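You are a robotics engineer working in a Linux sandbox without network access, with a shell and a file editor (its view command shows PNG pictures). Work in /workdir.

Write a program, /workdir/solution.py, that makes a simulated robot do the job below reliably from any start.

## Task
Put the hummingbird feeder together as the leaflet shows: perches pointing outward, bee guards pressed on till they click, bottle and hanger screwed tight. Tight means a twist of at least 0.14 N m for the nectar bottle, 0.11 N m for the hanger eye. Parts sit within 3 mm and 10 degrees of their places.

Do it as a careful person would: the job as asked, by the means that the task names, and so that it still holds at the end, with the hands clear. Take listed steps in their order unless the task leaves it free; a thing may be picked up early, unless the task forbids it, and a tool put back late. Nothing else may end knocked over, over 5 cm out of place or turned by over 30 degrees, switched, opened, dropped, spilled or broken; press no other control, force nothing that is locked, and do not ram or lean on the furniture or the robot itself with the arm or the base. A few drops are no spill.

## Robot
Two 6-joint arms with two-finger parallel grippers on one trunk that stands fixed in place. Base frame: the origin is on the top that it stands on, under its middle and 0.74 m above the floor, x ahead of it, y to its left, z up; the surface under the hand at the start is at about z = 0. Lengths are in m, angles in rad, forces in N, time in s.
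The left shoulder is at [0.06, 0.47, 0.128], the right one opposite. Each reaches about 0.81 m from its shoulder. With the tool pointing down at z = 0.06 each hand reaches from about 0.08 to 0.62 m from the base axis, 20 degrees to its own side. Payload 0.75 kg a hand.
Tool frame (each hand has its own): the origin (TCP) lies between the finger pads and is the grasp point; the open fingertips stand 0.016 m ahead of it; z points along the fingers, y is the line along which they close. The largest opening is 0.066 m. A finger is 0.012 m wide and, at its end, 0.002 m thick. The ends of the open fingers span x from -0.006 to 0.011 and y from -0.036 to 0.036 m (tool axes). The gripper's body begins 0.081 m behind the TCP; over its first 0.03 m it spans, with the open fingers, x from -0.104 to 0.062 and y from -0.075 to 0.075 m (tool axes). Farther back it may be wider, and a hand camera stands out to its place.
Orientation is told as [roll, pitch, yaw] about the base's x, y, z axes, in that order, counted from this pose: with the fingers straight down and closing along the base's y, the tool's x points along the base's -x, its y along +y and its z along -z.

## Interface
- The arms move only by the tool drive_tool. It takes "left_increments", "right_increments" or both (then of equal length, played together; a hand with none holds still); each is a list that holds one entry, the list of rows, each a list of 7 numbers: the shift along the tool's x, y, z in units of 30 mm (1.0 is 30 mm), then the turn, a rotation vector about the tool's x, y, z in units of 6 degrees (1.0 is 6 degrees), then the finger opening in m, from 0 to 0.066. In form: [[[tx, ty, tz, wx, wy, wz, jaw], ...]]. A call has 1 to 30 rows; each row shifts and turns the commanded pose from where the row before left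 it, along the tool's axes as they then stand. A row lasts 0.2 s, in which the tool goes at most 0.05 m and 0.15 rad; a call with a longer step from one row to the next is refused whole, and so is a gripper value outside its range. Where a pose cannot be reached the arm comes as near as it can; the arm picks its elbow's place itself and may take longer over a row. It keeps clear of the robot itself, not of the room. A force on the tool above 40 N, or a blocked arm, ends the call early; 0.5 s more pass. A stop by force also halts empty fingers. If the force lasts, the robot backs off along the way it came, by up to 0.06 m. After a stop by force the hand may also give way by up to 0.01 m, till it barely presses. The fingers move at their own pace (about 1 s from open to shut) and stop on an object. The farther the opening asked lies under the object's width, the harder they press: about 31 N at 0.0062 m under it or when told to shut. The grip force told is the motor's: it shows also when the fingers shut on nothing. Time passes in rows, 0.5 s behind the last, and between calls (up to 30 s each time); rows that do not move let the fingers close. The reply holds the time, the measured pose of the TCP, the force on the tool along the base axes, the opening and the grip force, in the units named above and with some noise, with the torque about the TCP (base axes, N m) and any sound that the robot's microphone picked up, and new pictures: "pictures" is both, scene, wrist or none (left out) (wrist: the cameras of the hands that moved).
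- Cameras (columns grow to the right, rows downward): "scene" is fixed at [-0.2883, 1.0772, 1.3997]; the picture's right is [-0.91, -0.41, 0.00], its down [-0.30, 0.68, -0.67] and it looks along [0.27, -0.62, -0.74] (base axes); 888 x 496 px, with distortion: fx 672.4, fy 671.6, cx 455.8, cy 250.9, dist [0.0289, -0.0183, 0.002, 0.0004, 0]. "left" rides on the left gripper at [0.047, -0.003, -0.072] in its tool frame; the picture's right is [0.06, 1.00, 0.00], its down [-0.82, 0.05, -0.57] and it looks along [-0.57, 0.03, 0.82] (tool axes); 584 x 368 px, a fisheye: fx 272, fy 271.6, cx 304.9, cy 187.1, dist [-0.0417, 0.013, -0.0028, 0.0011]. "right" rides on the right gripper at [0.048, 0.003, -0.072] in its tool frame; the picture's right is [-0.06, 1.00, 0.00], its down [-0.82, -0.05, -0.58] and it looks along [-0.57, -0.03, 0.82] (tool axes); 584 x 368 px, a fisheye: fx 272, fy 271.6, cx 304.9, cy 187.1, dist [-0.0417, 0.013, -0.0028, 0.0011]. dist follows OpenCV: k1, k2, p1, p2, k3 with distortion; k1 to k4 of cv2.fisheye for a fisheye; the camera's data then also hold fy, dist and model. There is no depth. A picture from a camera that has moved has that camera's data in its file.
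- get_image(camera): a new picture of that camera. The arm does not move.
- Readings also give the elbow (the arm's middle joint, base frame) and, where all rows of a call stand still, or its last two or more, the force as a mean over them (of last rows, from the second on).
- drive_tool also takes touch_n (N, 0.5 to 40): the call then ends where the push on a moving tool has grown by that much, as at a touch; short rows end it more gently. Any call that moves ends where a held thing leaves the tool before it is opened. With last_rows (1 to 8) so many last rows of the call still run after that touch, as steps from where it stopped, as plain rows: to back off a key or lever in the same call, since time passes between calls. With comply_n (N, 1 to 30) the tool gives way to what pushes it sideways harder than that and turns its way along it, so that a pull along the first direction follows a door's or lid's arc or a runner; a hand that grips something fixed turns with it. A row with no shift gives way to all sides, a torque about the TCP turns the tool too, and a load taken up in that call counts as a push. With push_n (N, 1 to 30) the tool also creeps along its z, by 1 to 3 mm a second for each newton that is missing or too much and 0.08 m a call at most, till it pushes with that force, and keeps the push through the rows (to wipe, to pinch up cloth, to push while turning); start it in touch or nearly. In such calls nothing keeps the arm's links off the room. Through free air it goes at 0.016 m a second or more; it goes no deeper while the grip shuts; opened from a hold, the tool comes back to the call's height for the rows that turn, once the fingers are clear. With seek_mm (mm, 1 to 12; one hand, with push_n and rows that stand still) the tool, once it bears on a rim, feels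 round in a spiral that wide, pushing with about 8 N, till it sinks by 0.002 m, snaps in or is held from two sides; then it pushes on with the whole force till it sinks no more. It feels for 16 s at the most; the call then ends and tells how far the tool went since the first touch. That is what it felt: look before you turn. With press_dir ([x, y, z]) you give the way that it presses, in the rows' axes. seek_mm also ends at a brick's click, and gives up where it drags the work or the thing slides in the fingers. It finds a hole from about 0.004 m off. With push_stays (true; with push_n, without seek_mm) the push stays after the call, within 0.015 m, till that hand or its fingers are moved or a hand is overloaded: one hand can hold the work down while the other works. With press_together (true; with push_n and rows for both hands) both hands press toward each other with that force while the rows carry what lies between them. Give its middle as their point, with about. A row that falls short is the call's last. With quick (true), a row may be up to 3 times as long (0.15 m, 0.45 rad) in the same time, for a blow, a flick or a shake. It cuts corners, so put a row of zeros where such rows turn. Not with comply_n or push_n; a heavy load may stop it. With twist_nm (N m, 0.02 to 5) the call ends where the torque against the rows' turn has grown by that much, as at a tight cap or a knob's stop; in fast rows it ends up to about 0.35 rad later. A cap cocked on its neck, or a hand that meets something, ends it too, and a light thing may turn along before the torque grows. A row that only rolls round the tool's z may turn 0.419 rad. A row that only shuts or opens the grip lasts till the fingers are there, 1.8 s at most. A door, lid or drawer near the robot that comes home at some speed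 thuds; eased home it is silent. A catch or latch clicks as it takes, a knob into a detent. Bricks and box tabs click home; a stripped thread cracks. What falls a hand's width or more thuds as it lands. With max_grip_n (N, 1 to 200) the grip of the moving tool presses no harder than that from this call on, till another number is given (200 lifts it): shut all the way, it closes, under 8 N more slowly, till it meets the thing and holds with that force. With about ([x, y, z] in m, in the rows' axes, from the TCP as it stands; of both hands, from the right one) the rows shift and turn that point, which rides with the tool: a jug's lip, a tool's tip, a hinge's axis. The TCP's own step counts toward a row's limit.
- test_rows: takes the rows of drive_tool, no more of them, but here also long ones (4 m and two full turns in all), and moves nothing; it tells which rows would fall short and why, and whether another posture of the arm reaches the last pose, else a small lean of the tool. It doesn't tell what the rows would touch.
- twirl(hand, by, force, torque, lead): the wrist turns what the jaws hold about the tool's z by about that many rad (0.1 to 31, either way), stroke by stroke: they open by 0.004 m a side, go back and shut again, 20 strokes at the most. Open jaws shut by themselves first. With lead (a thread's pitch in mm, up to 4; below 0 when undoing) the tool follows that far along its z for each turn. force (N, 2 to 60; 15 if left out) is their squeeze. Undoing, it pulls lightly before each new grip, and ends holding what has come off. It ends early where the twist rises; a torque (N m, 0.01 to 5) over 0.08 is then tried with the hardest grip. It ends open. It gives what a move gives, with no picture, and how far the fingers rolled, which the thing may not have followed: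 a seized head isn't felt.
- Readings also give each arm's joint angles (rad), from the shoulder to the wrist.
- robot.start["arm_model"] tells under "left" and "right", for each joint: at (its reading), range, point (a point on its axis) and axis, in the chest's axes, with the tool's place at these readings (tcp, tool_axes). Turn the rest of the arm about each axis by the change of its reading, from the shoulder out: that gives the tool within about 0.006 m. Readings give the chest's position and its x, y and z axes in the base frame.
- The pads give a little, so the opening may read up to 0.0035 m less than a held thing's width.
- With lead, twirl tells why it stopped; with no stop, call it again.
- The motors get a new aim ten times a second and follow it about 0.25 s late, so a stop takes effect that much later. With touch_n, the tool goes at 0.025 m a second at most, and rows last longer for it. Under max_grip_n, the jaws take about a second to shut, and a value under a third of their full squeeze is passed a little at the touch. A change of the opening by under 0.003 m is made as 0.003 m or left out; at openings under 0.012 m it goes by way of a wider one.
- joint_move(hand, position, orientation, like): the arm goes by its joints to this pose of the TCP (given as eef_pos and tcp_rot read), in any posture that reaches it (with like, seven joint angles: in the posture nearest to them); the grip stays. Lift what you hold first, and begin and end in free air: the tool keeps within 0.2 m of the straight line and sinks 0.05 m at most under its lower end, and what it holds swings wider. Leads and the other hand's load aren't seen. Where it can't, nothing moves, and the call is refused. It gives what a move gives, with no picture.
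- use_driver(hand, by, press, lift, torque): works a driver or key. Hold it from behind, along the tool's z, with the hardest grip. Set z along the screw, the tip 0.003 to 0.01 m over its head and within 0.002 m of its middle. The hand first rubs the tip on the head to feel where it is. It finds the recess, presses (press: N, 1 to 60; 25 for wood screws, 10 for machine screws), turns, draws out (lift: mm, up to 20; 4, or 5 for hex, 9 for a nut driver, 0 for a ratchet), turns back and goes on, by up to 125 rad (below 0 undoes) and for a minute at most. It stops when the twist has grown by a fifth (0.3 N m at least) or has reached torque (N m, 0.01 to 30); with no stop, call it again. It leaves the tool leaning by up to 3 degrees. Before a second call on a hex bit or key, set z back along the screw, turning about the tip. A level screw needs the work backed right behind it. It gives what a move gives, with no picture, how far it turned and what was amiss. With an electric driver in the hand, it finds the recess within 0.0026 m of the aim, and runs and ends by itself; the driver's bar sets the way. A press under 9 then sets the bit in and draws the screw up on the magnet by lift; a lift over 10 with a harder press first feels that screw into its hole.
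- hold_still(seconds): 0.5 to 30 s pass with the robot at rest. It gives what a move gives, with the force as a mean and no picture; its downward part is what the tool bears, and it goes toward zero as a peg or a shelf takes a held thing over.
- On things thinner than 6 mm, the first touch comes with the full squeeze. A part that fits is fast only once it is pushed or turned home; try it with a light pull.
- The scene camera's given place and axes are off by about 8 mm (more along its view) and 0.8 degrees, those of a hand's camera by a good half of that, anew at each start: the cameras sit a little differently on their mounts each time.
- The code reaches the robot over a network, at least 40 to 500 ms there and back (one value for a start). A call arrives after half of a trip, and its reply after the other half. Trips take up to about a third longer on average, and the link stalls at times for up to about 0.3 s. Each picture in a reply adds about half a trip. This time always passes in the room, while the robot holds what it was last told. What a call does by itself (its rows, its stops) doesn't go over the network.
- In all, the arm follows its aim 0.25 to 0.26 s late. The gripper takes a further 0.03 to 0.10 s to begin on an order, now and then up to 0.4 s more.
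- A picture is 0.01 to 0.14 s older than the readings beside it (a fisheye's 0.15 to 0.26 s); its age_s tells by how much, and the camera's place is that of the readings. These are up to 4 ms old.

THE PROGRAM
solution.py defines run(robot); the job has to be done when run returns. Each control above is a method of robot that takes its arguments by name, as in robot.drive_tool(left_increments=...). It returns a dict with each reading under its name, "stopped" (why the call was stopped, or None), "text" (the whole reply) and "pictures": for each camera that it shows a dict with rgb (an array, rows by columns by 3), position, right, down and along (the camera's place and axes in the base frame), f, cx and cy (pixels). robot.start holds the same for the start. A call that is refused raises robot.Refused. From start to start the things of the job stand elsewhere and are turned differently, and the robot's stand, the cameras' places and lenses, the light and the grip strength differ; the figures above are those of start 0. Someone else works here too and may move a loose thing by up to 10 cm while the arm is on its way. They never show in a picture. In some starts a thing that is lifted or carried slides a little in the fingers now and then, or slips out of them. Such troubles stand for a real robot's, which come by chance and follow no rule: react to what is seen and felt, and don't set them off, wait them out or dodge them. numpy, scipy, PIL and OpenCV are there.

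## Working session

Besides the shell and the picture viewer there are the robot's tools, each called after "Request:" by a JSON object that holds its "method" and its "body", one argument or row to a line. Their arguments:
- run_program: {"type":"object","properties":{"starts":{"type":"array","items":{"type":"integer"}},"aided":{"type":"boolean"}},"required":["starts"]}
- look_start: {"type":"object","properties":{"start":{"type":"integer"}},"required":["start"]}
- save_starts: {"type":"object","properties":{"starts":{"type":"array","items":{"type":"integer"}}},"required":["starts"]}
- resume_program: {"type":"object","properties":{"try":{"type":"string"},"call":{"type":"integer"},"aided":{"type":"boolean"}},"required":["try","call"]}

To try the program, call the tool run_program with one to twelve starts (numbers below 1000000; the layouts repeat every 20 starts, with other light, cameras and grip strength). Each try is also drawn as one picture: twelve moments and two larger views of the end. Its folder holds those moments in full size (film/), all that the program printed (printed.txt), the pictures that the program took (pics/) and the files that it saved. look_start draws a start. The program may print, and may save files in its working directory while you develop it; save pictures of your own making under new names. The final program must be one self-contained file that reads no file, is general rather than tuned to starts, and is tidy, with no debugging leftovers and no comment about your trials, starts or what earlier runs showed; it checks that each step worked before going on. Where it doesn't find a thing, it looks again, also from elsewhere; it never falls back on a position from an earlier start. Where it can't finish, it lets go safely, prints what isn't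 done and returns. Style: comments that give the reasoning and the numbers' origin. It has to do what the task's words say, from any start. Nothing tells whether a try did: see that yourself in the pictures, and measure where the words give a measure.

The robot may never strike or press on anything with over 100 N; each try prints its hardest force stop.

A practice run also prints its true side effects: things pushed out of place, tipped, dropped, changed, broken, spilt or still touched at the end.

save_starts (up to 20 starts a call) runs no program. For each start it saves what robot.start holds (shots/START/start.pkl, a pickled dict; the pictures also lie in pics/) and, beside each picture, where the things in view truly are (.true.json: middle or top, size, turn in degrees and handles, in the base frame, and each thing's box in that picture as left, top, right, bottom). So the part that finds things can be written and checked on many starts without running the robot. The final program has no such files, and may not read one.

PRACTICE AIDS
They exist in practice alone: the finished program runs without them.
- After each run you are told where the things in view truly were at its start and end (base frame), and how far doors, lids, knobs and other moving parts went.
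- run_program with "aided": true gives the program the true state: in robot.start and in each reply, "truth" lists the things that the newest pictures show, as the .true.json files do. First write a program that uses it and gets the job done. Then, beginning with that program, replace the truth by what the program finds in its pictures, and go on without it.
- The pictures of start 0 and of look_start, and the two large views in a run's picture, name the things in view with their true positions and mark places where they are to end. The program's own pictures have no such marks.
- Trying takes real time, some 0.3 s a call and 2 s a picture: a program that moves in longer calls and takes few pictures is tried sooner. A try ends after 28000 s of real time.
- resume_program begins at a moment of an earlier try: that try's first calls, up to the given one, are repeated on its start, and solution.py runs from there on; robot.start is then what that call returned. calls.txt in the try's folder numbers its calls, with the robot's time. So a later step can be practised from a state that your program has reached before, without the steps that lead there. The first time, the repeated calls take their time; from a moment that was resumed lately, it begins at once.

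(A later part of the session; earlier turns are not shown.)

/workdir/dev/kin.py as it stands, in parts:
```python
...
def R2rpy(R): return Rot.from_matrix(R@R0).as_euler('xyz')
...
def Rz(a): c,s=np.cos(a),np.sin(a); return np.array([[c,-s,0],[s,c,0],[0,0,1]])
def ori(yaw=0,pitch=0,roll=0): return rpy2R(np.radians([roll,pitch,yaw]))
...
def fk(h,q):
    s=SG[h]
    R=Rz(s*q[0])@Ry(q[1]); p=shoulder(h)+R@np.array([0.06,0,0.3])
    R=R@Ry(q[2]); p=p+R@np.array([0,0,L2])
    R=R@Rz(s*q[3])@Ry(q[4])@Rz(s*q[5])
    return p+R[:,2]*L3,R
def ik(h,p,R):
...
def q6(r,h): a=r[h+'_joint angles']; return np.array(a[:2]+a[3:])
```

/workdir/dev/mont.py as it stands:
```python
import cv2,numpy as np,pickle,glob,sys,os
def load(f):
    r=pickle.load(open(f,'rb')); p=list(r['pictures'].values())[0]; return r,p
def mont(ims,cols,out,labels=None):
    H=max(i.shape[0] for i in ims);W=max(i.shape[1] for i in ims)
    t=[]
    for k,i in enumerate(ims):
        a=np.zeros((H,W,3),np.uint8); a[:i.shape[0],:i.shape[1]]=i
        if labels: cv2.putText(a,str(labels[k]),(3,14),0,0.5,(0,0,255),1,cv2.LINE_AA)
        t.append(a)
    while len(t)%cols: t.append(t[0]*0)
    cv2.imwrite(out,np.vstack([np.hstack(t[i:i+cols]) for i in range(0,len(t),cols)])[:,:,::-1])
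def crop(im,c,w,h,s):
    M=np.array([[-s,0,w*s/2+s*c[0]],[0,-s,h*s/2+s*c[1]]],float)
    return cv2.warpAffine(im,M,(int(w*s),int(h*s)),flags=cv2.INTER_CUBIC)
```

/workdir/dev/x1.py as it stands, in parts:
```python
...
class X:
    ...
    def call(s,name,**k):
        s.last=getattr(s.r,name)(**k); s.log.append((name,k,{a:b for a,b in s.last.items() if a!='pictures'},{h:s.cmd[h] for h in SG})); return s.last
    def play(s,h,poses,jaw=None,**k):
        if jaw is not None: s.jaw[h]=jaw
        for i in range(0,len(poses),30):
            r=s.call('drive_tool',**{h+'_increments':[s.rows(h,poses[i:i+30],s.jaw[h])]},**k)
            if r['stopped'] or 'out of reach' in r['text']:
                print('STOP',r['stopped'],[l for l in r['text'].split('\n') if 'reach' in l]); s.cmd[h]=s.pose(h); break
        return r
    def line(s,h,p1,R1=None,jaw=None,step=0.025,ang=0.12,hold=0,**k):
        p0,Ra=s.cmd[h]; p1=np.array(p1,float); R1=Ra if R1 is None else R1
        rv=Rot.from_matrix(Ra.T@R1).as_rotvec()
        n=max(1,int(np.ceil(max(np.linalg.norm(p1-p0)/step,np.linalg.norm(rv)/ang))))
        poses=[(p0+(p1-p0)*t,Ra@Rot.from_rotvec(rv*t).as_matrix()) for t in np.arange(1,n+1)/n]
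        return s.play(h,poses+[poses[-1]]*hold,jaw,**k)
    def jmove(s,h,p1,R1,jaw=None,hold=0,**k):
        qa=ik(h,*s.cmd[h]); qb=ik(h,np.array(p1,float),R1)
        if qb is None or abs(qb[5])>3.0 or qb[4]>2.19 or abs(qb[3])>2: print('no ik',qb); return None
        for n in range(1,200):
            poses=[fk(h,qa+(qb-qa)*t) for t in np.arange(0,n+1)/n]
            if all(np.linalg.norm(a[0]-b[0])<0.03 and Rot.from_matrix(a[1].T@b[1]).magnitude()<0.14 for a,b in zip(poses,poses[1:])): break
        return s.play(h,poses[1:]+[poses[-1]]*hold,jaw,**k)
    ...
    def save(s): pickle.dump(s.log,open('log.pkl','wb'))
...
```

View /workdir/pics/a.png

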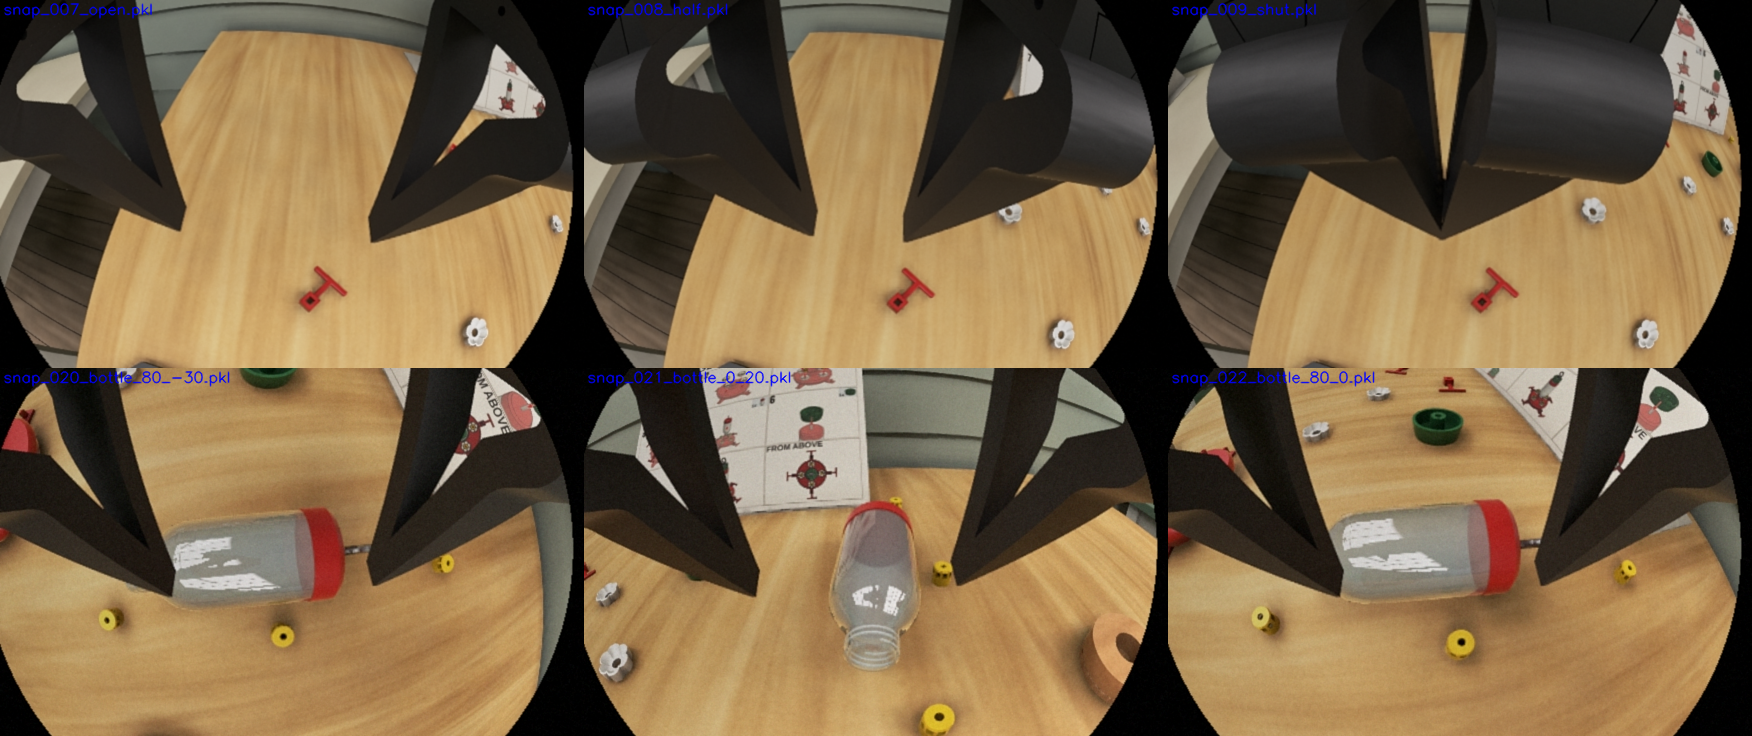

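```bash
cd /workdir; python3 -c "
exec(open('dev/mont.py').read()); exec(open('dev/kin.py').read())
np.set_printoptions(precision=1,suppress=True,linewidth=200)
fs=sorted(glob.glob('runs/003_start0/snap*'))
im=load(fs[10])[1]['rgb']
print(im[165,224:240].T); print(im[165,390:402].T)
im=load(fs[0])[1]['rgb']; print(im[158,326:364].T)
im=load(fs[16])[1]['rgb']; print(im[176,288:338].T)
L=pickle.load(open('runs/003_start0/log.pkl','rb'))
prev={}
for name,k,r,cmd in L[:50]:
    if name!='drive_tool': continue
    h='left' if 'left_increments' in k else 'right'
    qc=ik(h,*cmd[h]); q=q6(r,h)
    if h in prev: print(h,np.sign(np.round(qc-prev[h],3)).astype(int),(q-qc)*1000, q)
    prev[h]=qc
" | cut -c1-260
```

```text
[[167 163 162 159 161 160 162 177 184 173 174 178 187 188 186 190]
 [125 121 120 120 122 117 111 112  94  58  41  35  38  40  40  41]
 [ 77  74  74  75  78  74  73  78  68  42  30  29  33  35  35  37]]
[[188 191 191 193 190 190 190 192 197 197 200 202]
 [ 91  95  97  99  99 100 100 103 105 102 105 106]
 [ 92  96  98  99  97  96  98 100 102 103 105 105]]
[[170 164 142 101  63  42  34  34  34  37  38  38  37  37  37  37  37  44  51  54  57  64  80 113 150 169 175 175 175 176 178 179 177 167 161 165 176 180]
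 [ 62  63  57  39  23  20  22  25  25  29  30  30  29  29  28  27  26  28  28  24  19  15  15  27  45  52  52  51  51  51  51  50  49  49  63  93 125 139]
 [ 63  63  55  37  19  13  14  17  18  21  22  21  21  22  21  19  18  20  20  15  10   7   9  24  44  51  52  50  50  50  49  48  44  38  41  60  83  93]]
[[157 154 154 148 147 154 180 208 216 216 216 221 221 220 220 221 224 218 180 106  48  31  34  35  40  36  30  31  31  56 123 179 211 215 213 211 211 210 212 210 210 213 213 210 195 162 147 148 153
  157]
 [116 115 114 110 109 114 139 168 178 181 183 186 185 184 185 187 190 184 151  81  28  17  24  25  28  24  17  17  17  36  97 146 175 179 176 174 174 171 174 175 175 177 176 170 152 120 107 109 111
  114]
 [ 72  72  74  71  63  52  52  55  49  42  43  47  47  45  46  47  51  56  45  10   0   0  10  12  14  11   7   7   0   0  25  46  56  51  48  46  47  43  46  47  46  49  50  58  64  57  60  69  72
   73]]
left [0 0 0 0 0 0] [ 1.1 -0.2 -8.   2.   1.6  0.1] [ 0.7 -0.3  2.   0.   1.5  0.7]
left [-1  1  1  1  1 -1] [  0.5 -10.6  -5.5   9.2  -9.5  -8. ] [ 0.4 -0.   2.1  0.2  1.5  0.3]
left [ 0  1  1  1 -1 -1] [  0.5  -6.3 -10.8  13.1  -0.8  -6.5] [0.4 0.1 2.2 0.2 1.3 0.3]
left [ 0 -1 -1 -1  1  1] [  0.5   7.4   8.5  16.2  -7.5 -15. ] [0.4 0.  2.1 0.2 1.5 0.3]
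left [ 1 -1  1 -1 -1  1] [-12.6   7.2  -7.   19.   -2.8 -21.6] [ 0.6 -0.4  2.4  0.   1.1  0.6]
left [ 0  1  1  0 -1  0] [-11.6  -6.7  -7.3  19.   -6.7 -21.6] [ 0.6 -0.3  2.5  0.   0.8  0.6]
left [ 0 -1 -1  0  1  0] [ -9.6   2.2  20.   17.  -14.8 -19.6] [ 0.6 -0.4  2.4  0.   1.1  0.6]
left [-1 -1  1  1 -1 -1] [ -9.5   0.1   3.1  24.7  -2.9 -24.2] [ 0.2 -0.7  2.7  0.3  0.8 -0.7]
left [ 0  1  1  1 -1 -1] [  0.5 -74.1 -21.6 -50.4  75.6  71.7] [ 0.2 -0.6  2.8  0.5  0.5 -0.9]
left [ 0 -1 -1 -1  1  1] [ -4.7  11.1  17.1   8.3  -5.8 -22.4] [ 0.2 -0.7  2.7  0.3  0.8 -0.7]
left [-1  1 -1  1  1 -1] [ 9.1  5.6  9.5 -3.2 -7.  12.5] [-0.  -0.3  2.4  0.5  1.2 -2. ]
left [ 0  1  1  1 -1 -1] [ 5.1  7.2 -2.1 -0.  -5.4  2.5] [-0.  -0.1  2.5  0.6  0.9 -2.2]
left [ 0 -1 -1 -1  1  1] [ 3.1 18.6 13.5  1.8 -7.  -7.5] [-0.  -0.3  2.4  0.5  1.2 -2. ]
left [ 1  1 -1 -1  1  1] [ -4.6  10.    3.8  -0.4   2.3 -14.3] [ 0.7  0.5  1.4 -0.   1.8 -0. ]
left [ 0  1  1  0 -1  1] [ -2.6  11.7 -15.2  -1.7   7.4  -9.6] [ 0.7  0.6  1.5 -0.   1.6 -0. ]
left [ 0 -1 -1  0  1 -1] [-2.6 42.  -5.2 -1.4  3.3 -7.3] [ 0.7  0.5  1.4 -0.   1.8 -0. ]
left [-1 -1  1  1 -1 -1] [  3.5  32.3 -16.9  -2.   12.   -1.4] [ 0.7  0.1  1.9 -0.   1.2 -0. ]
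left [ 0  1  1  0 -1  0] [  2.5   9.  -10.5  -2.    2.9  -1.4] [ 0.7  0.2  2.  -0.   1.  -0. ]
left [ 0 -1 -1  0  1  0] [ 2.5 25.3 14.1 -2.  -5.  -1.4] [ 0.7  0.1  1.9 -0.   1.1 -0. ]
left [-1 -1  1  1 -1 -1] [  5.5  21.9 -11.6  -9.4  12.8  12.8] [ 0.6 -0.2  2.3  0.2  0.5 -0.3]
left [ 0  1  1  1 -1 -1] [  1.5   9.6 -11.3 -10.9   8.4  13.8] [ 0.6  0.   2.4  0.5  0.2 -0.7]
left [-1 -1 -1 -1  1  1] [ 8.  16.8 11.4  9.  -7.8 -4. ] [ 0.4 -0.5  2.2  0.   1.5  0.3]
left [0 0 0 0 0 0] [10.  16.8  6.4 -2.  -0.8 10. ] [ 0.4 -0.5  2.2 -0.   1.5  0.4]
left [0 0 0 0 0 0] [10.  16.8  6.4 -2.  -0.8 10. ] [ 0.4 -0.5  2.2 -0.   1.5  0.4]
right [ 1  1  1  1  1 -1] [-2.  -8.3 -7.  -7.9 -5.1  7.5] [1.1 0.3 1.5 0.  1.9 0.1]
right [ 0  1  1 -1 -1 -1] [-2.  -5.9 -6.7 -4.7 -0.9  6.8] [1.1 0.3 1.5 0.  1.8 0.1]
right [ 0 -1 -1  1  1  1] [-2.  15.7  7.  -5.9 -5.1  0.5] [1.1 0.3 1.5 0.  1.9 0.1]
right [ 1 -1  1 -1 -1  1] [ -3.   19.9 -20.4  -3.   11.9   2.2] [ 1.2 -0.1  2.  -0.   1.3  0.2]
right [ 0  1  1  0 -1  0] [  1.   -6.5 -12.1  -5.    7.9   9.2] [ 1.2 -0.1  2.1 -0.   1.1  0.2]
right [ 0 -1 -1  0  1  0] [-1.   7.9  9.6 -5.   3.9  9.2] [ 1.2 -0.1  2.  -0.   1.3  0.2]
right [ 1 -1  1 -1 -1  1] [-6.9  3.4 -8.2 -1.6  6.6 -6.1] [ 1.3 -0.6  2.4 -0.2  0.8  0.3]
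right [ 0  1  1 -1 -1  1] [ -6.9  -7.1  -8.2   0.6  -1.  -16.7] [ 1.3 -0.4  2.6 -0.4  0.4  0.5]
right [ 0 -1 -1  1  1 -1] [-8.9 -3.6 20.8 -6.6 -5.4  2.9] [ 1.3 -0.6  2.4 -0.2  0.8  0.4]
right [-1  1 -1  1  1 -1] [ 6.1 -6.3 11.9 -8.5 -8.4  6.9] [ 0.7 -0.4  2.3  0.5  1.1 -1.3]
right [ 0  1  1  1 -1 -1] [ 4.1 -4.8 -4.8  5.1 -1.1 -6.9] [ 0.7 -0.2  2.4  0.7  0.8 -1.6]
```

```bash
cd /workdir && cat > dev/vis0.py <<'EOF'
import cv2
from scipy.ndimage import map_coordinates
def T_(R=None,p=None):
    T=np.eye(4)
    if R is not None: T[:3,:3]=R
    if p is not None: T[:3,3]=p
    return T
def inv(T): return T_(T[:3,:3].T,-T[:3,:3].T@T[:3,3])
def app(T,X): return X@T[:3,:3].T+T[:3,3]
def twist(x): return T_(Rot.from_rotvec(x[3:]).as_matrix(),x[:3])
def untwist(T): return np.r_[T[:3,3],Rot.from_matrix(T[:3,:3]).as_rotvec()]
class Pic:
    def __init__(s,p):
        s.rgb=p['rgb']; s.f=np.array([p['f'],p['fy']]); s.c=np.array([p['cx'],p['cy']]); s.k=np.array(p['dist'])
        U,_,V=np.linalg.svd(np.array([p['right'],p['down'],p['along']]).T)
        s.T=T_(U@V,p['position']); s.im=s.rgb.astype(np.float32)
    def project(s,X):
        r=np.hypot(X[...,0],X[...,1])+1e-12; t=np.arctan2(r,X[...,2]); t2=t*t; k=s.k
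        d=t*(1+t2*(k[0]+t2*(k[1]+t2*(k[2]+t2*k[3]))))
        return X[...,:2]*(d/r)[...,None]*s.f+s.c
    def rays(s,uv):
        m=(np.asarray(uv,float)-s.c)/s.f; d=np.hypot(m[...,0],m[...,1])+1e-12; t=d.copy(); k=s.k
        for _ in range(6):
            t2=t*t; t=d/(1+t2*(k[0]+t2*(k[1]+t2*(k[2]+t2*k[3]))))
        return np.concatenate([m*(np.sin(t)/d)[...,None],np.cos(t)[...,None]],-1)
    def sample(s,uv):
        uv=uv.astype(np.float32)
        return cv2.remap(s.im,uv[...,0],uv[...,1],cv2.INTER_CUBIC,borderMode=cv2.BORDER_REPLICATE)
def lathe(profile,n,T=None,scale=(1,1),radial=None,colour=0):
    """profile (r,z) in mm, anticlockwise in the (r,z) plane"""
    pr=np.array(profile,float)*1e-3
    a=(np.arange(n)+0.5)*2*np.pi/n
    r=pr[:,:1]*np.ones(n)*(np.sqrt(2) if n==4 else 1+ (np.pi/n)**2/3)
    if radial is not None: r=r*radial(pr,a)
    V=np.stack([r*np.cos(a)*scale[0],r*np.sin(a)*scale[1],pr[:,1:]*np.ones(n)],-1).reshape(-1,3)
    if T is not None: V=app(T,V)
    i,j=np.meshgrid(np.arange(len(pr)-1),np.arange(n),indexing='ij'); i=i.ravel(); j=j.ravel(); j1=(j+1)%n
    Q=np.stack([i*n+j,i*n+j1,(i+1)*n+j1,(i+1)*n+j],1)
    m=i>0
    E=np.vstack([np.stack([Q[:,0],Q[:,3],i*n+j,i*n+(j-1)%n],1),np.stack([Q[:,0],Q[:,1],i*n+j,(i-1)*n+j],1)[m]])
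    return V,Q,E,colour
class Mesh:
    def __init__(s,solids):
        V,Q,E,C,S=[],[],[],[],[];nv=nq=0
        for k,(v,q,e,c) in enumerate(solids):
            V.append(v);Q.append(q+nv);E.append(e+[nv,nv,nq,nq]);C.append(np.full(len(q),c));S.append(np.full(len(q),k));nv+=len(v);nq+=len(q)
        s.V,s.Q,s.E,s.C,s.S=np.vstack(V),np.vstack(Q),np.vstack(E),np.concatenate(C),np.concatenate(S)
        P=s.V[s.Q]; N=np.cross(P[:,2]-P[:,0],P[:,3]-P[:,1]); s.N=N/(np.linalg.norm(N,axis=1,keepdims=True)+1e-18); s.M=P.mean(1)
        n1,n2=s.N[s.E[:,2]],s.N[s.E[:,3]]
        s.sharp=(n1*n2).sum(1)<0.6
        s.convex=((s.M[s.E[:,3]]-s.M[s.E[:,2]])*(n2-n1)).sum(1)>0
    def cast(s,T,D):
        """nearest face hit by the camera rays D (camera frame); T = object in camera"""
        V=app(T,s.V); N=s.N@T[:3,:3].T; M=app(T,s.M); off=(N*M).sum(1)
        F=np.nonzero((off<0)&(V[s.Q][...,2].min(1)>0.004))[0]
        U=(V[:,:2]/np.maximum(V[:,2:],1e-4))[s.Q[F]]; lo,hi=U.min(1),U.max(1); u=D[:,:2]/D[:,2:]
        i,j=np.nonzero((u[:,:1]>=lo[:,0])&(u[:,:1]<=hi[:,0])&(u[:,1:]>=lo[:,1])&(u[:,1:]<=hi[:,1]))
        a=U[j]-u[i,None]; b=np.roll(a,-1,1)
        ok=(a[...,0]*b[...,1]-a[...,1]*b[...,0]<=1e-12).all(1)
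        i,f=i[ok],F[j[ok]]
        t=off[f]/(N[f]*D[i]).sum(1); o=np.argsort(-t)
        depth=np.full(len(D),np.inf); face=np.full(len(D),-1)
        depth[i[o]]=t[o]; face[i[o]]=f[o]
        return depth,face
    def outline(s,pic,T,spacing=3.):
        C=inv(T)[:3,3]; front=((C-s.M)*s.N).sum(1)>0
        f1,f2=front[s.E[:,2]],front[s.E[:,3]]
        e=np.nonzero(((f1!=f2)&s.convex)|(f1&f2&s.sharp))[0]
        A,B=app(T,s.V[s.E[e,0]]),app(T,s.V[s.E[e,1]])
        L=np.linalg.norm(pic.project(A)-pic.project(B),axis=1)*((A[:,2]>0.01)&(B[:,2]>0.01)); cum=np.cumsum(L)
        at=np.arange(spacing/2,cum[-1],spacing); k=np.searchsorted(cum,at); t=(1-(cum[k]-at)/L[k])[:,None]
        X=A[k]+t*(B[k]-A[k]); uv=pic.project(X); tg=pic.project(X+0.01*(B[k]-A[k]))-uv
        nrm=tg[:,::-1]*[1,-1]/np.linalg.norm(tg,axis=1,keepdims=True)
        e=e[k]; sil=f1[e]!=f2[e]
        fr=np.where(f1[e],s.E[e,2],s.E[e,3])
        inward=pic.project(X+0.05*(app(T,s.M[fr])-X))-uv
        nrm*=np.where((inward*nrm).sum(1)>0,-1,1)[:,None]
        d=np.linalg.norm(X,axis=1); depth,_=s.cast(T,X/d[:,None])
        H,W=pic.rgb.shape[:2]
        ok=(depth>d-0.0012)&(uv[:,0]>3)&(uv[:,0]<W-4)&(uv[:,1]>3)&(uv[:,1]<H-4)
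        return dict(e=e[ok],t=t[ok],uv=uv[ok],n=nrm[ok],sil=sil[ok],X=app(inv(T),X[ok]),face=fr[ok])
def draw(pic,items,c=None,w=584,h=368,sc=2):
    c=(292,184) if c is None else c
    M=np.array([[-sc,0,w*sc/2+sc*c[0]],[0,-sc,h*sc/2+sc*c[1]]],float)
    im=cv2.warpAffine(pic.rgb,M,(int(w*sc),int(h*sc)),flags=cv2.INTER_CUBIC)
    for uv,col in items:
        for p in uv@M[:,:2].T+M[:,2]: cv2.circle(im,(int(p[0]*16),int(p[1]*16)),12,col,-1,cv2.LINE_AA,4)
    return im
EOF
cat > dev/geo_basin.py <<'EOF'
for f in('kin','mont','vis0'): exec(open(f'/workdir/dev/{f}.py').read())
np.set_printoptions(precision=2,suppress=True,linewidth=200)
P=dict(R=65,zR=20,r1=64.3,z1=24,r2=62.3,z2=27.5,r3=59,z3=30,r4=63.5,z4=13,r5=58,z5=6,r6=48,zt=30,cr=18,ci=15,cz=46,pr=45,po=4,pt=3,pi=2,pz=41,pc=39,gr=80,gw=3,gt=2,gz=16,gc=14,tw=8,tz=4,tl=88)
def basin(P):
    g=type('o',(),P)
    S=[lathe([(0,0),(g.r6,0),(g.r5,g.z5),(g.r4,g.z4),(g.R,g.zR),(g.r1,g.z1),(g.r2,g.z2),(g.r3,g.z3),(g.cr,g.zt),(g.cr,g.cz),(g.ci,g.cz),(g.ci,g.zt-5),(0,g.zt-5)],64)]
    for k in range(4):
        A=T_(Rz(k*np.pi/2))
        S.append(lathe([(g.po+1,g.zt+0.01),(g.po,g.zt+0.01),(g.po,g.pc),(g.pt,g.pz),(g.pi,g.pz),(g.pi,g.zt),(0,g.zt)],16,A@T_(p=[g.pr*1e-3,0,0])))
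        S.append(lathe([(g.gw+1,g.tz+0.01),(g.gw,g.tz+0.01),(g.gw,g.gc),(g.gt,g.gz),(0,g.gz)],4,A@T_(p=[g.gr*1e-3,0,0])))
        S.append(lathe([(0,0),(1,0),(1,g.tz),(0,g.tz)],4,A@T_(p=[(g.tl+40)/2*1e-3,0,0]),scale=((g.tl-40)/2,g.tw)))
    return Mesh(S)
if __name__=='__main__':
    fs=sorted(glob.glob('/workdir/runs/003_start0/snap*basin*'))
    m=basin(P); B=T_(Rz(np.radians(163)),[0.195,-0.144,0]); ims=[]
    for f in fs:
        pic=Pic(load(f)[1]); t=time.time(); o=m.outline(pic,inv(pic.T)@B); print(len(o['uv']),time.time()-t)
        ims.append(draw(pic,[(o['uv'][o['sil']],(0,255,0)),(o['uv'][~o['sil']],(0,255,255))],(305,180),300,240,2))
    mont(ims,3,'/workdir/pics/a.png')
EOF
python3 dev/geo_basin.py
```

```text
621 0.006627559661865234
670 0.006937265396118164
609 0.007185220718383789
583 0.005867481231689453
586 0.005684375762939453
666 0.006084918975830078
```

View /workdir/pics/a.png

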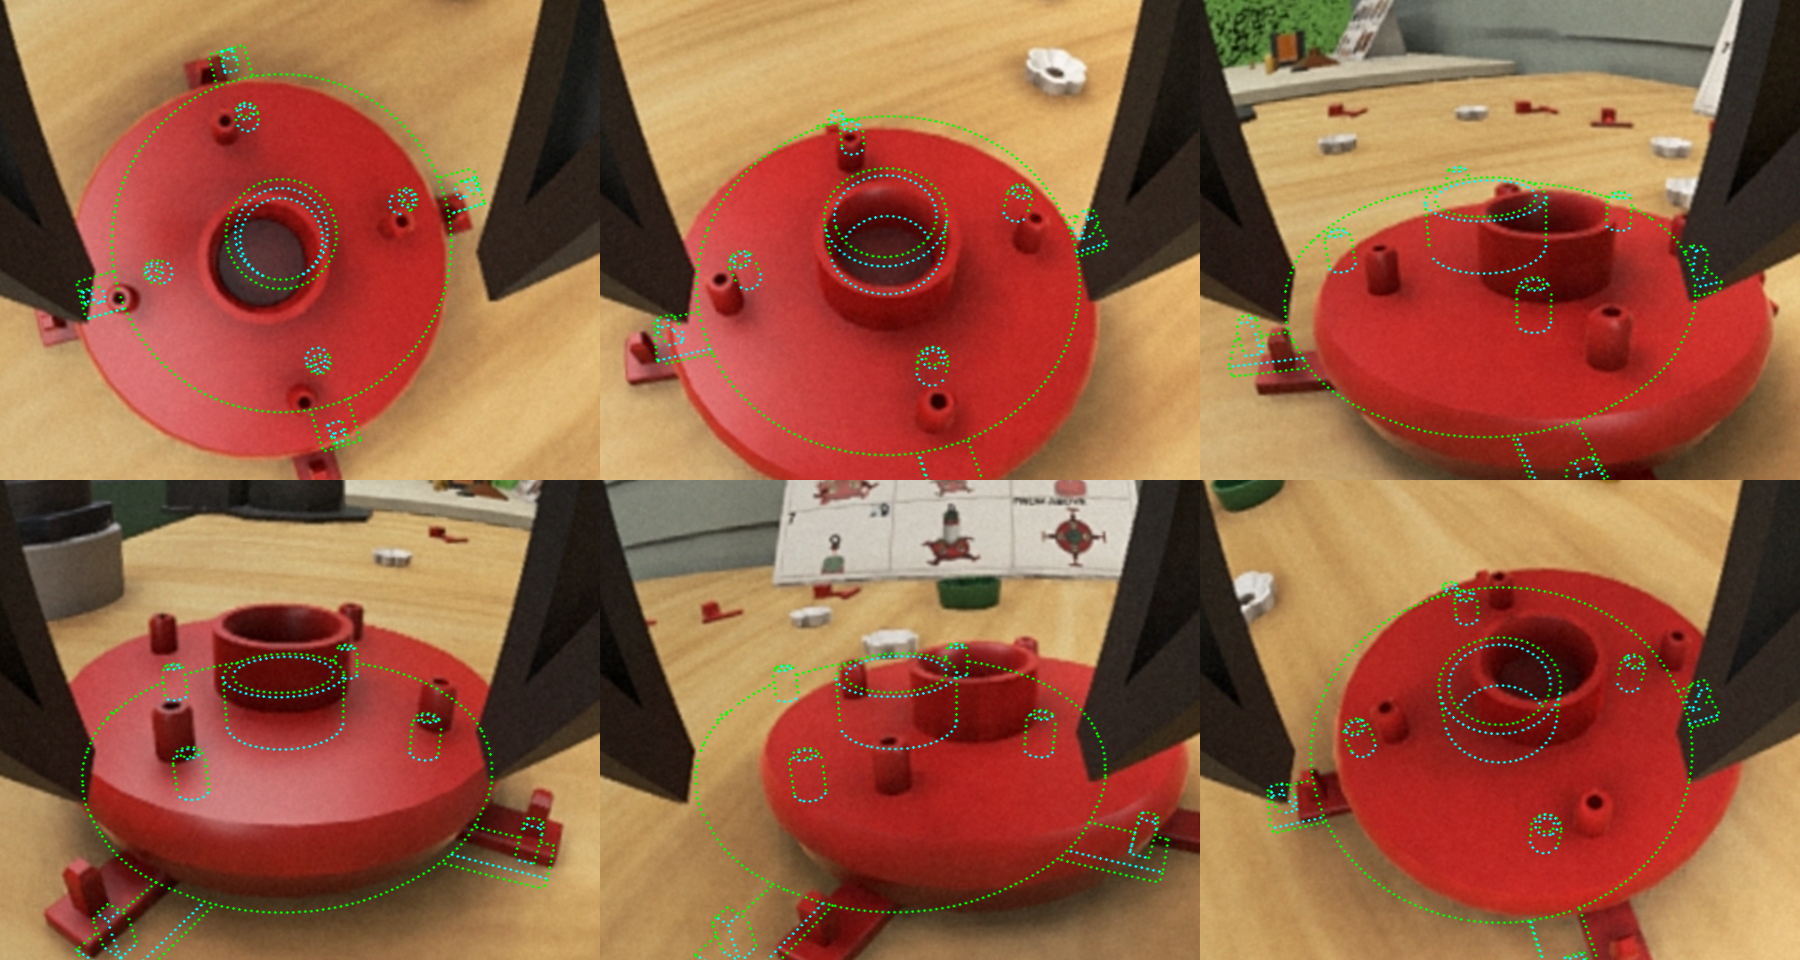

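```bash
cd /workdir && cat >> dev/vis0.py <<'EOF'
from scipy.ndimage import gaussian_filter1d
def edges(pic,uv,n,L,K=4,floor=2.5):
    s=np.arange(-L-3,L+3.01,0.5); tg=n[:,::-1]*[1,-1]
    pr=sum(pic.sample(uv[:,None]+n[:,None]*s[:,None]+tg[:,None]*a) for a in(-1,0,1))/3
    g=gaussian_filter1d(pr,1.3,axis=1,order=1)*2
    mag=np.linalg.norm(g*[0.7,1,0.6],axis=2)
    c=mag[:,6:-6]; pk=(c>mag[:,5:-7])&(c>=mag[:,7:-5])&(c>floor)
    sc=np.where(pk,c,0); j=np.argsort(-sc,1)[:,:K]; i=np.arange(len(uv))[:,None]; st=sc[i,j]; j=j+6
    a,b,c=mag[i,j-1],mag[i,j],mag[i,j+1]
    off=s[j]+0.25*(a-c)/np.minimum(a-2*b+c,-1e-6)
    return np.where(st>0,off,1e3),st,pr[i,j-4],pr[i,j+4]
def is_red(c): return (c[...,0]>1.75*c[...,1])&(c[...,0]>40)
def is_dark(c): return (c.max(-1)<75)&(c[...,0]<1.6*c[...,1]+6)
EOF
cat > dev/ba.py <<'EOF'
def points(m,o): E=m.E[o['e']]; return m.V[E[:,0]]*(1-o['t'])+m.V[E[:,1]]*o['t']
def measure(m,pic,T,L,gate,spacing=3.):
    o=m.outline(pic,T,spacing)
    off,st,ci,co=edges(pic,o['uv'],o['n'],L)
    o['outer']=o['sil']&(m.cast(T,pic.rays(o['uv']+1.0*o['n']))[1]<0)
    ok=gate(o,ci,co,st)&(st>0.3*st.max(1,keepdims=True)*(L<5))
    o['off']=np.where(ok,off,1e3); o['st']=st
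    return o
def pick(o,d):
    r=d[:,None]-o['off']; k=np.abs(r).argmin(1); i=np.arange(len(r)); return r[i,k],o['st'][i,k]
def ba(build,P,free,pics,Ts,gate,sched=(12,8,5,3,3,2,2,2),start=3,prior=None,sp=2.5):
    P=dict(P);Ts=list(Ts)
    for it,L in enumerate(sched):
        m=build(P); O=[measure(m,p,T,L,gate,sp) for p,T in zip(pics,Ts)]
        fr=free if it>=start else []
        for inner in range(4):
            m=build(P); ms=[build({**P,k:P[k]+0.02}) for k in fr]
            n=len(fr)+6*len(pics); H=np.zeros((n,n)); b=np.zeros(n); rs=[]
            for v,(p,T,o) in enumerate(zip(pics,Ts,O)):
                X=points(m,o); f=lambda X,T:((p.project(app(T,X))-o['uv'])*o['n']).sum(1)
                d=f(X,T); r,st=pick(o,d); J=np.zeros((len(r),n))
                for k,mm in enumerate(ms): J[:,k]=(f(points(mm,o),T)-d)/0.02
                for k in range(6): J[:,len(fr)+6*v+k]=(f(X,T@twist(np.eye(6)[k]*1e-5))-d)/1e-5
                c=max(0.5,L/3); w=np.minimum(st/15,1)/(1+(r/c)**2)**2*(np.abs(r)<50); r=np.where(w>0,r,0)
                H+=J.T@(J*w[:,None]); b+=J.T@(w*r); rs.append(r[w>0]); o['r']=r;o['w']=w
            H[np.arange(n),np.arange(n)]+=np.r_[np.full(len(fr),3.),np.tile([1e3]*3+[30]*3,len(pics))]
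            x=-np.linalg.solve(H,b)
            for k,kk in enumerate(fr): P[kk]+=x[k]
            Ts=[T@twist(x[len(fr)+6*v:][:6]) for v,T in enumerate(Ts)]
        print(it,L,[round(float(np.median(np.abs(r))),2) for r in rs])
    return P,Ts,O
def shift_search(m,pic,T,mask,rng=45):
    """turn the camera so that the outer outline lies on the mask's border"""
    dt=np.minimum(cv2.distanceTransform(1-cv2.morphologyEx(mask.astype(np.uint8),cv2.MORPH_GRADIENT,np.ones((2,2))),cv2.DIST_L2,3),8)
    o=m.outline(pic,T,5); out=o['sil']&(m.cast(T,pic.rays(o['uv']+o['n']))[1]<0); uv=o['uv'][out]; c=uv.mean(0); best=(1e9,)
    for s in(0.85,0.9,0.95,1,1.05,1.1,1.16):
      for a in (-0.1,0,0.1):
        q=(uv-c)@Rz(a)[:2,:2].T*s+c
        g=np.stack(np.meshgrid(*[np.arange(-rng,rng+1,2)]*2),-1).reshape(-1,1,2); z=np.round(q+g).astype(int)
        e=dt[z[...,1].clip(0,367),z[...,0].clip(0,583)].mean(1); k=e.argmin()
        if e[k]<best[0]: best=(e[k],q+g[k])
    X=o['X'][out]
    from scipy.optimize import least_squares
    x=least_squares(lambda x:np.r_[(pic.project(app(T@twist(x),X))-best[1]).ravel(),x[3:]*50],np.zeros(6)).x
    return T@twist(x)
def show(pics,Ts,O,out,w=300,h=240,sc=2,cols=3):
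    ims=[]
    for p,T,o in zip(pics,Ts,O):
        g=(o['w']>0.05)&(np.abs(o['r'])<0.7)
        ims.append(draw(p,[(o['uv'][g],(0,255,0)),(o['uv'][~g],(0,80,255))],(o['uv'].max(0)+o['uv'].min(0))/2,w,h,sc))
    mont(ims,cols,out)
EOF
cat > dev/t1.py <<'EOF'
__name__='x'; exec(open('/workdir/dev/geo_basin.py').read()); exec(open('/workdir/dev/ba.py').read())
fs=sorted(glob.glob('/workdir/runs/003_start0/snap*basin*'))
B=T_(Rz(np.radians(163)),[0.195,-0.144,0]); pics=[Pic(load(f)[1]) for f in fs]
P.update(cr=19,ci=16,pr=47)
m=basin(P); Ts=[shift_search(m,p,inv(p.T)@B,is_red(p.im)) for p in pics]
def gate(o,ci,co,st):
    return np.where(o['outer'][:,None],is_red(ci)&~is_red(co)&~is_dark(co),is_red(ci)|is_red(co))
free=[k for k in P if k not in('tl','zR','z1','z2','z4','z5','cz')]
P,Ts,O=ba(basin,P,free,pics,Ts,gate,(12,8,5,5,4,4,3,3,3,2,2,2,2),2)
print({k:round(float(v),2) for k,v in P.items()})
for p,T in zip(pics,Ts): print(untwist(inv(p.T)@B@inv(T))*np.r_[[1e3]*3,[57.3]*3])
show(pics,Ts,O,'/workdir/pics/a.png')
EOF
python3 dev/t1.py
```

```text
0 12 [0.84, 1.14, 1.31, 1.38, 1.23, 1.01]
1 8 [0.47, 0.98, 1.02, 1.14, 1.01, 0.73]
2 5 [0.34, 0.48, 0.55, 0.76, 0.61, 0.49]
3 5 [0.31, 0.32, 0.65, 0.66, 0.54, 0.38]
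4 4 [0.28, 0.28, 0.57, 0.51, 0.52, 0.31]
5 4 [0.25, 0.26, 0.49, 0.39, 0.5, 0.28]
6 3 [0.26, 0.25, 0.48, 0.36, 0.35, 0.25]
7 3 [0.27, 0.24, 0.46, 0.3, 0.34, 0.25]
8 3 [0.27, 0.22, 0.49, 0.23, 0.29, 0.23]
9 2 [0.32, 0.21, 0.45, 0.22, 0.26, 0.24]
10 2 [0.32, 0.21, 0.42, 0.21, 0.27, 0.25]
11 2 [0.32, 0.21, 0.41, 0.2, 0.28, 0.25]
12 2 [0.34, 0.22, 0.42, 0.21, 0.25, 0.25]
{'R': 66.8, 'zR': 20.0, 'r1': 65.54, 'z1': 24.0, 'r2': 63.99, 'z2': 27.5, 'r3': 63.5, 'z3': 27.61, 'r4': 65.57, 'z4': 13.0, 'r5': 57.9, 'z5': 6.0, 'r6': 48.0, 'zt': 27.73, 'cr': 19.43, 'ci': 16.52, 'cz': 46.0, 'pr': 46.09, 'po': 4.56, 'pt': 1.88, 'pi': 1.86, 'pz': 39.95, 'pc': 37.11, 'gr': 79.29, 'gw': 2.95, 'gt': 3.13, 'gz': 15.32, 'gc': 15.4, 'tw': 7.72, 'tz': 0.04, 'tl': 88.0}
[10.03 -2.69 18.11 -3.43 -5.19 -0.81]
[ 6.4  -1.82 15.65 -3.03 -2.19 -2.65]
[ 2.8  -2.53 11.83 -2.59  5.31 -3.24]
[ 1.64 -5.66 12.01  2.9  -0.93 -2.92]
[12.11 -8.67  1.43 -1.74  3.86  0.87]
[  3.42 -13.84   6.85  -2.41   3.01   1.23]
```

View /workdir/pics/a.png

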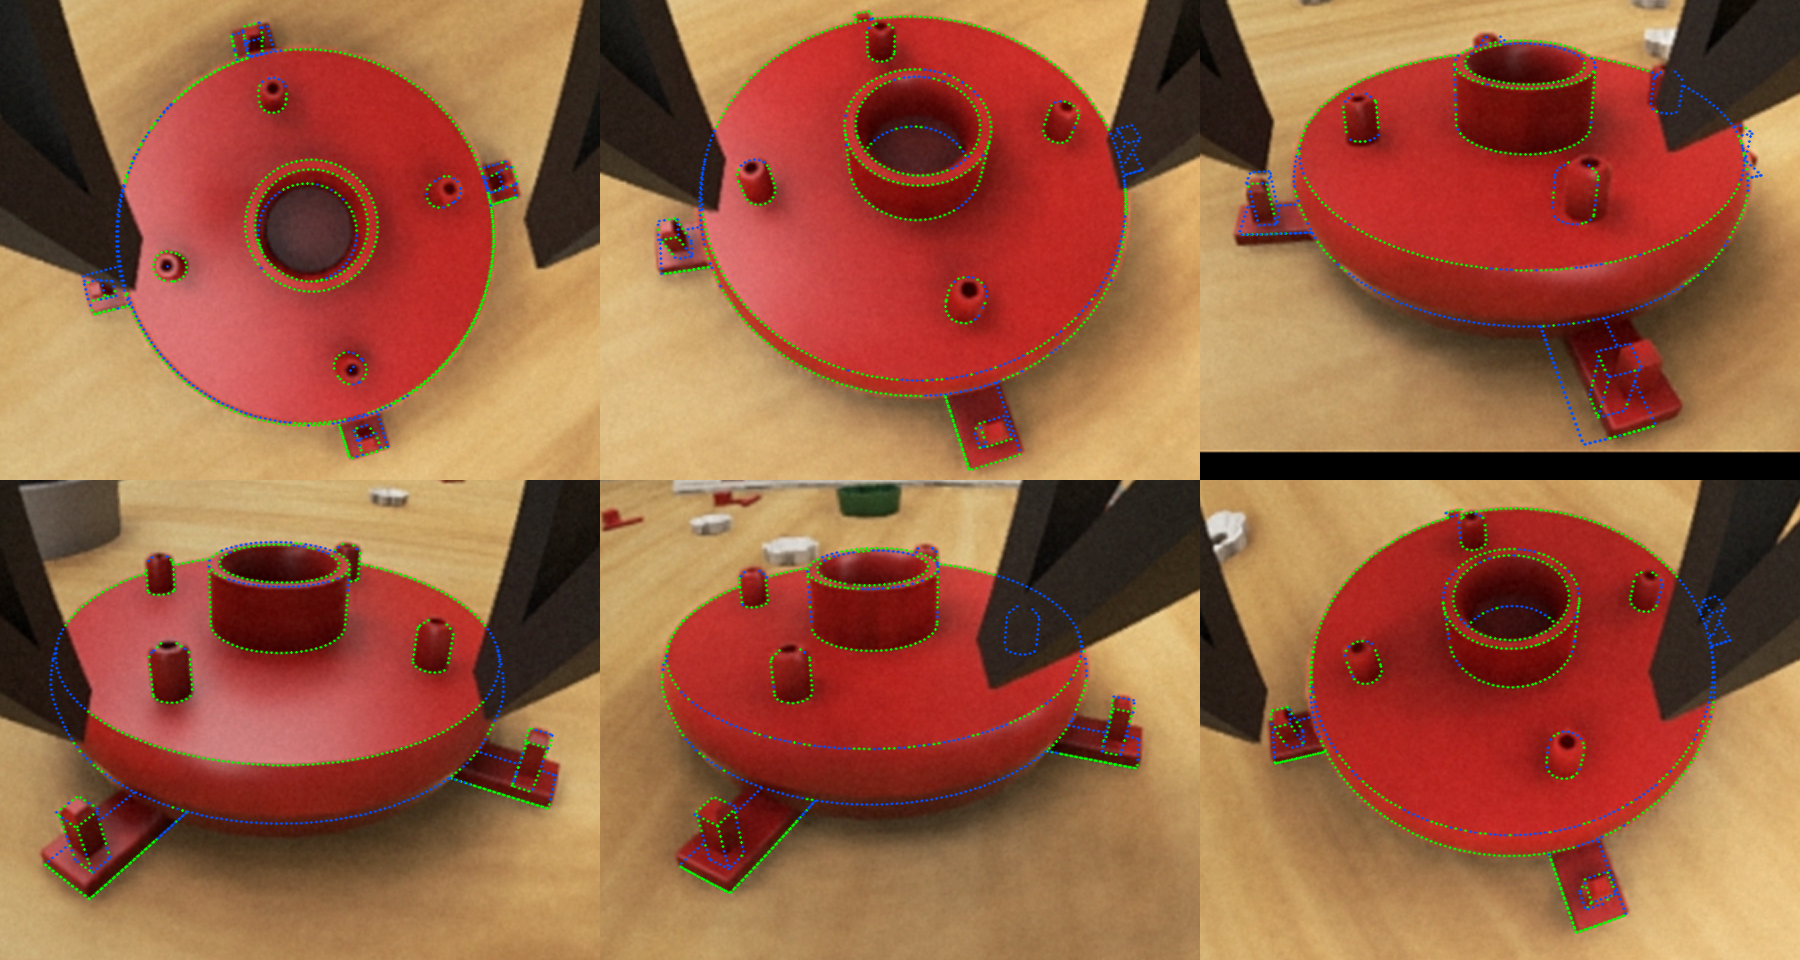

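```bash
cd /workdir; cat >> dev/kin.py <<'EOF'
def jac(h,q):
    p,R=fk(h,q); J=np.zeros((6,6))
    for k in range(6):
        p1,R1=fk(h,q+np.eye(6)[k]*1e-6); J[:3,k]=(p1-p)/1e-6; J[3:,k]=Rot.from_matrix(R1@R.T).as_rotvec()/1e-6
    return J
EOF
cat dev/kin.py dev/x1.py > solution.py; cat >> solution.py <<'EOF'
def run(robot):
    x=X(robot)
    h='right'
    x.jmove('left',[0.25,0.4,0.2],ori())
    R=ori(65,0); p=np.array([0.191,0.029,0.075])-0.02*np.array([np.cos(1.13),np.sin(1.13),0])
    print(robot.test_rows(right_increments=[[[0,0,1,0,0,0,0.066]]]))
    x.jmove(h,p+[0,0,0.08],R); x.show(h)
    x.call('joint_move',hand=h,position=list(p+[0,0,0.05]),orientation=list(R2rpy(R))); x.cmd[h]=(p+[0,0,0.05],R); x.show(h,'jm'); print(x.last['text'])
    x.line(h,p,R,hold=2); x.show(h,str(p))
    q0=ik(h,p,R)
    for j in range(6):
        st=[0.004,0.004,0.005,0.008,0.008,0.008][j]
        for k in [1,2,3,4,5,6,7,5,3,1,0,-1,-2,-3,-4,-5,-6,-7,-5,-3,-1,0,1,2,3,0]:
            r=x.play(h,[fk(h,q0+np.eye(6)[j]*st*k)]*2,pictures='wrist')
            pickle.dump(r,open(f'snap_{x.n:03d}_j{j}_{k}.pkl','wb')); x.n+=1
    x.save()
EOF
```

```text
(no output)
```

Request:
{"method": "run_program", "body": {
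  "starts": [7],
  "aided": false
}}

```text
start 7: the program ran to its end; ended at 233 s after 161 calls; force stops 0; side effects: none; picture: runs/004_start7/film.png
truly, at the start (base frame, m): feeder basin middle [0.191, 0.029, 0.023], turned 4.0 degrees; feeder flower middle [0.421, 0.39, 0.005], turned -101.0 degrees; feeder perch middle [0.374, 0.184, 0.007], turned 26.0 degrees; feeder flower middle [0.231, 0.351, 0.005], turned -62.0 degrees; feeder perch middle [0.19, 0.444, 0.007], turned 30.0 degrees; feeder flower middle [0.599, 0.348, 0.005], turned -115.0 degrees; feeder perch middle [0.223, 0.241, 0.007], turned -128.0 degrees; feeder flower middle [0.456, 0.158, 0.005], turned -145.0 degrees; feeder perch middle [0.417, 0.093, 0.007], turned 166.0 degrees; ant moat middle [0.521, 0.033, 0.012], turned 32.0 degrees; bee guard middle [0.528, -0.161, 0.008], turned -52.0 degrees; bee guard middle [0.323, 0.03, 0.008], turned -12.0 degrees; bee guard middle [0.428, -0.377, 0.008], turned 167.0 degrees; bee guard middle [0.35, -0.177, 0.008], turned 134.0 degrees; nectar bottle middle [0.477, -0.196, 0.028], turned 148.0 degrees; hanger eye middle [0.427, -0.461, 0.007], turned -135.0 degrees
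truly, at the end (base frame, m): feeder basin middle [0.195, 0.129, 0.023], turned 5.0 degrees; feeder flower middle [0.421, 0.39, 0.005], turned -101.0 degrees; feeder perch middle [0.374, 0.184, 0.007], turned 26.0 degrees; feeder flower middle [0.231, 0.351, 0.005], turned -62.0 degrees; feeder perch middle [0.19, 0.444, 0.007], turned 30.0 degrees; feeder flower middle [0.599, 0.348, 0.005], turned -115.0 degrees; feeder perch middle [0.223, 0.241, 0.007], turned -128.0 degrees; feeder flower middle [0.456, 0.158, 0.005], turned -145.0 degrees; feeder perch middle [0.417, 0.093, 0.007], turned 166.0 degrees; ant moat middle [0.521, 0.033, 0.012], turned 32.0 degrees; bee guard middle [0.528, -0.161, 0.008], turned -52.0 degrees; bee guard middle [0.323, 0.03, 0.008], turned -12.0 degrees; bee guard middle [0.428, -0.377, 0.008], turned 167.0 degrees; bee guard middle [0.35, -0.177, 0.008], turned 134.0 degrees; nectar bottle middle [0.477, -0.196, 0.028], turned 148.0 degrees; hanger eye middle [0.427, -0.461, 0.007], turned -135.0 degrees
{'stopped': None, 'text': 'every row is in reach', 'every row is in reach': '', 'pictures': {}}
 t 6.5 [0.1836, 0.0086, 0.1533] [-0.011, 0.01, 1.124] F [-3.2, -11.0, -2.9] [-0.06, -0.05, -0.04] op 0.0661 0.0 None
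jm t 7.7 [0.1824, 0.0105, 0.122] [-0.003, 0.01, 1.134] F [0.4, 1.5, 2.8] [-0.07, 0.0, -0.06] op 0.0661 0.1 None
time_s: 7.7
left_eef_pos: [0.2506, 0.3993, 0.2009]
left_tcp_rot: [-0.012, 0.003, -0.002]
left_wrist_force: [4.9, -3.4, 3.3]
left_wrist_torque: [0.11, 0.08, 0.08]
left_opening: 0.0661
left_grip_force: 0.1
left_joint angles: [0.344, -0.517, 0.0, 2.147, 0.012, 1.511, 0.339]
left_elbow: [-0.031, 0.5021, 0.4179]
right_eef_pos: [0.1824, 0.0105, 0.122]
right_tcp_rot: [-0.003, 0.01, 1.134]
right_wrist_force: [0.4, 1.5, 2.8]
right_wrist_torque: [-0.07, 0.0, -0.06]
right_opening: 0.0661
right_grip_force: 0.1
right_joint angles: [1.321, 0.518, 0.0, 1.178, 0.0, 1.457, 0.187]
right_elbow: [0.1091, -0.2759, 0.3589]
chest position: [0.0001, -0.0, 0.128]
chest axes: [[1.0, 0.0, 0.0], [0.0, 1.0, 0.0], [0.0, 0.0, 1.0]]
[0.1824668  0.01091176 0.075     ] t 9.3 [0.1817, 0.0102, 0.0703] [-0.002, 0.01, 1.136] F [1.0, 1.5, 3.2] [-0.09, 0.01, -0.01] op 0.0661 0.1 None
```

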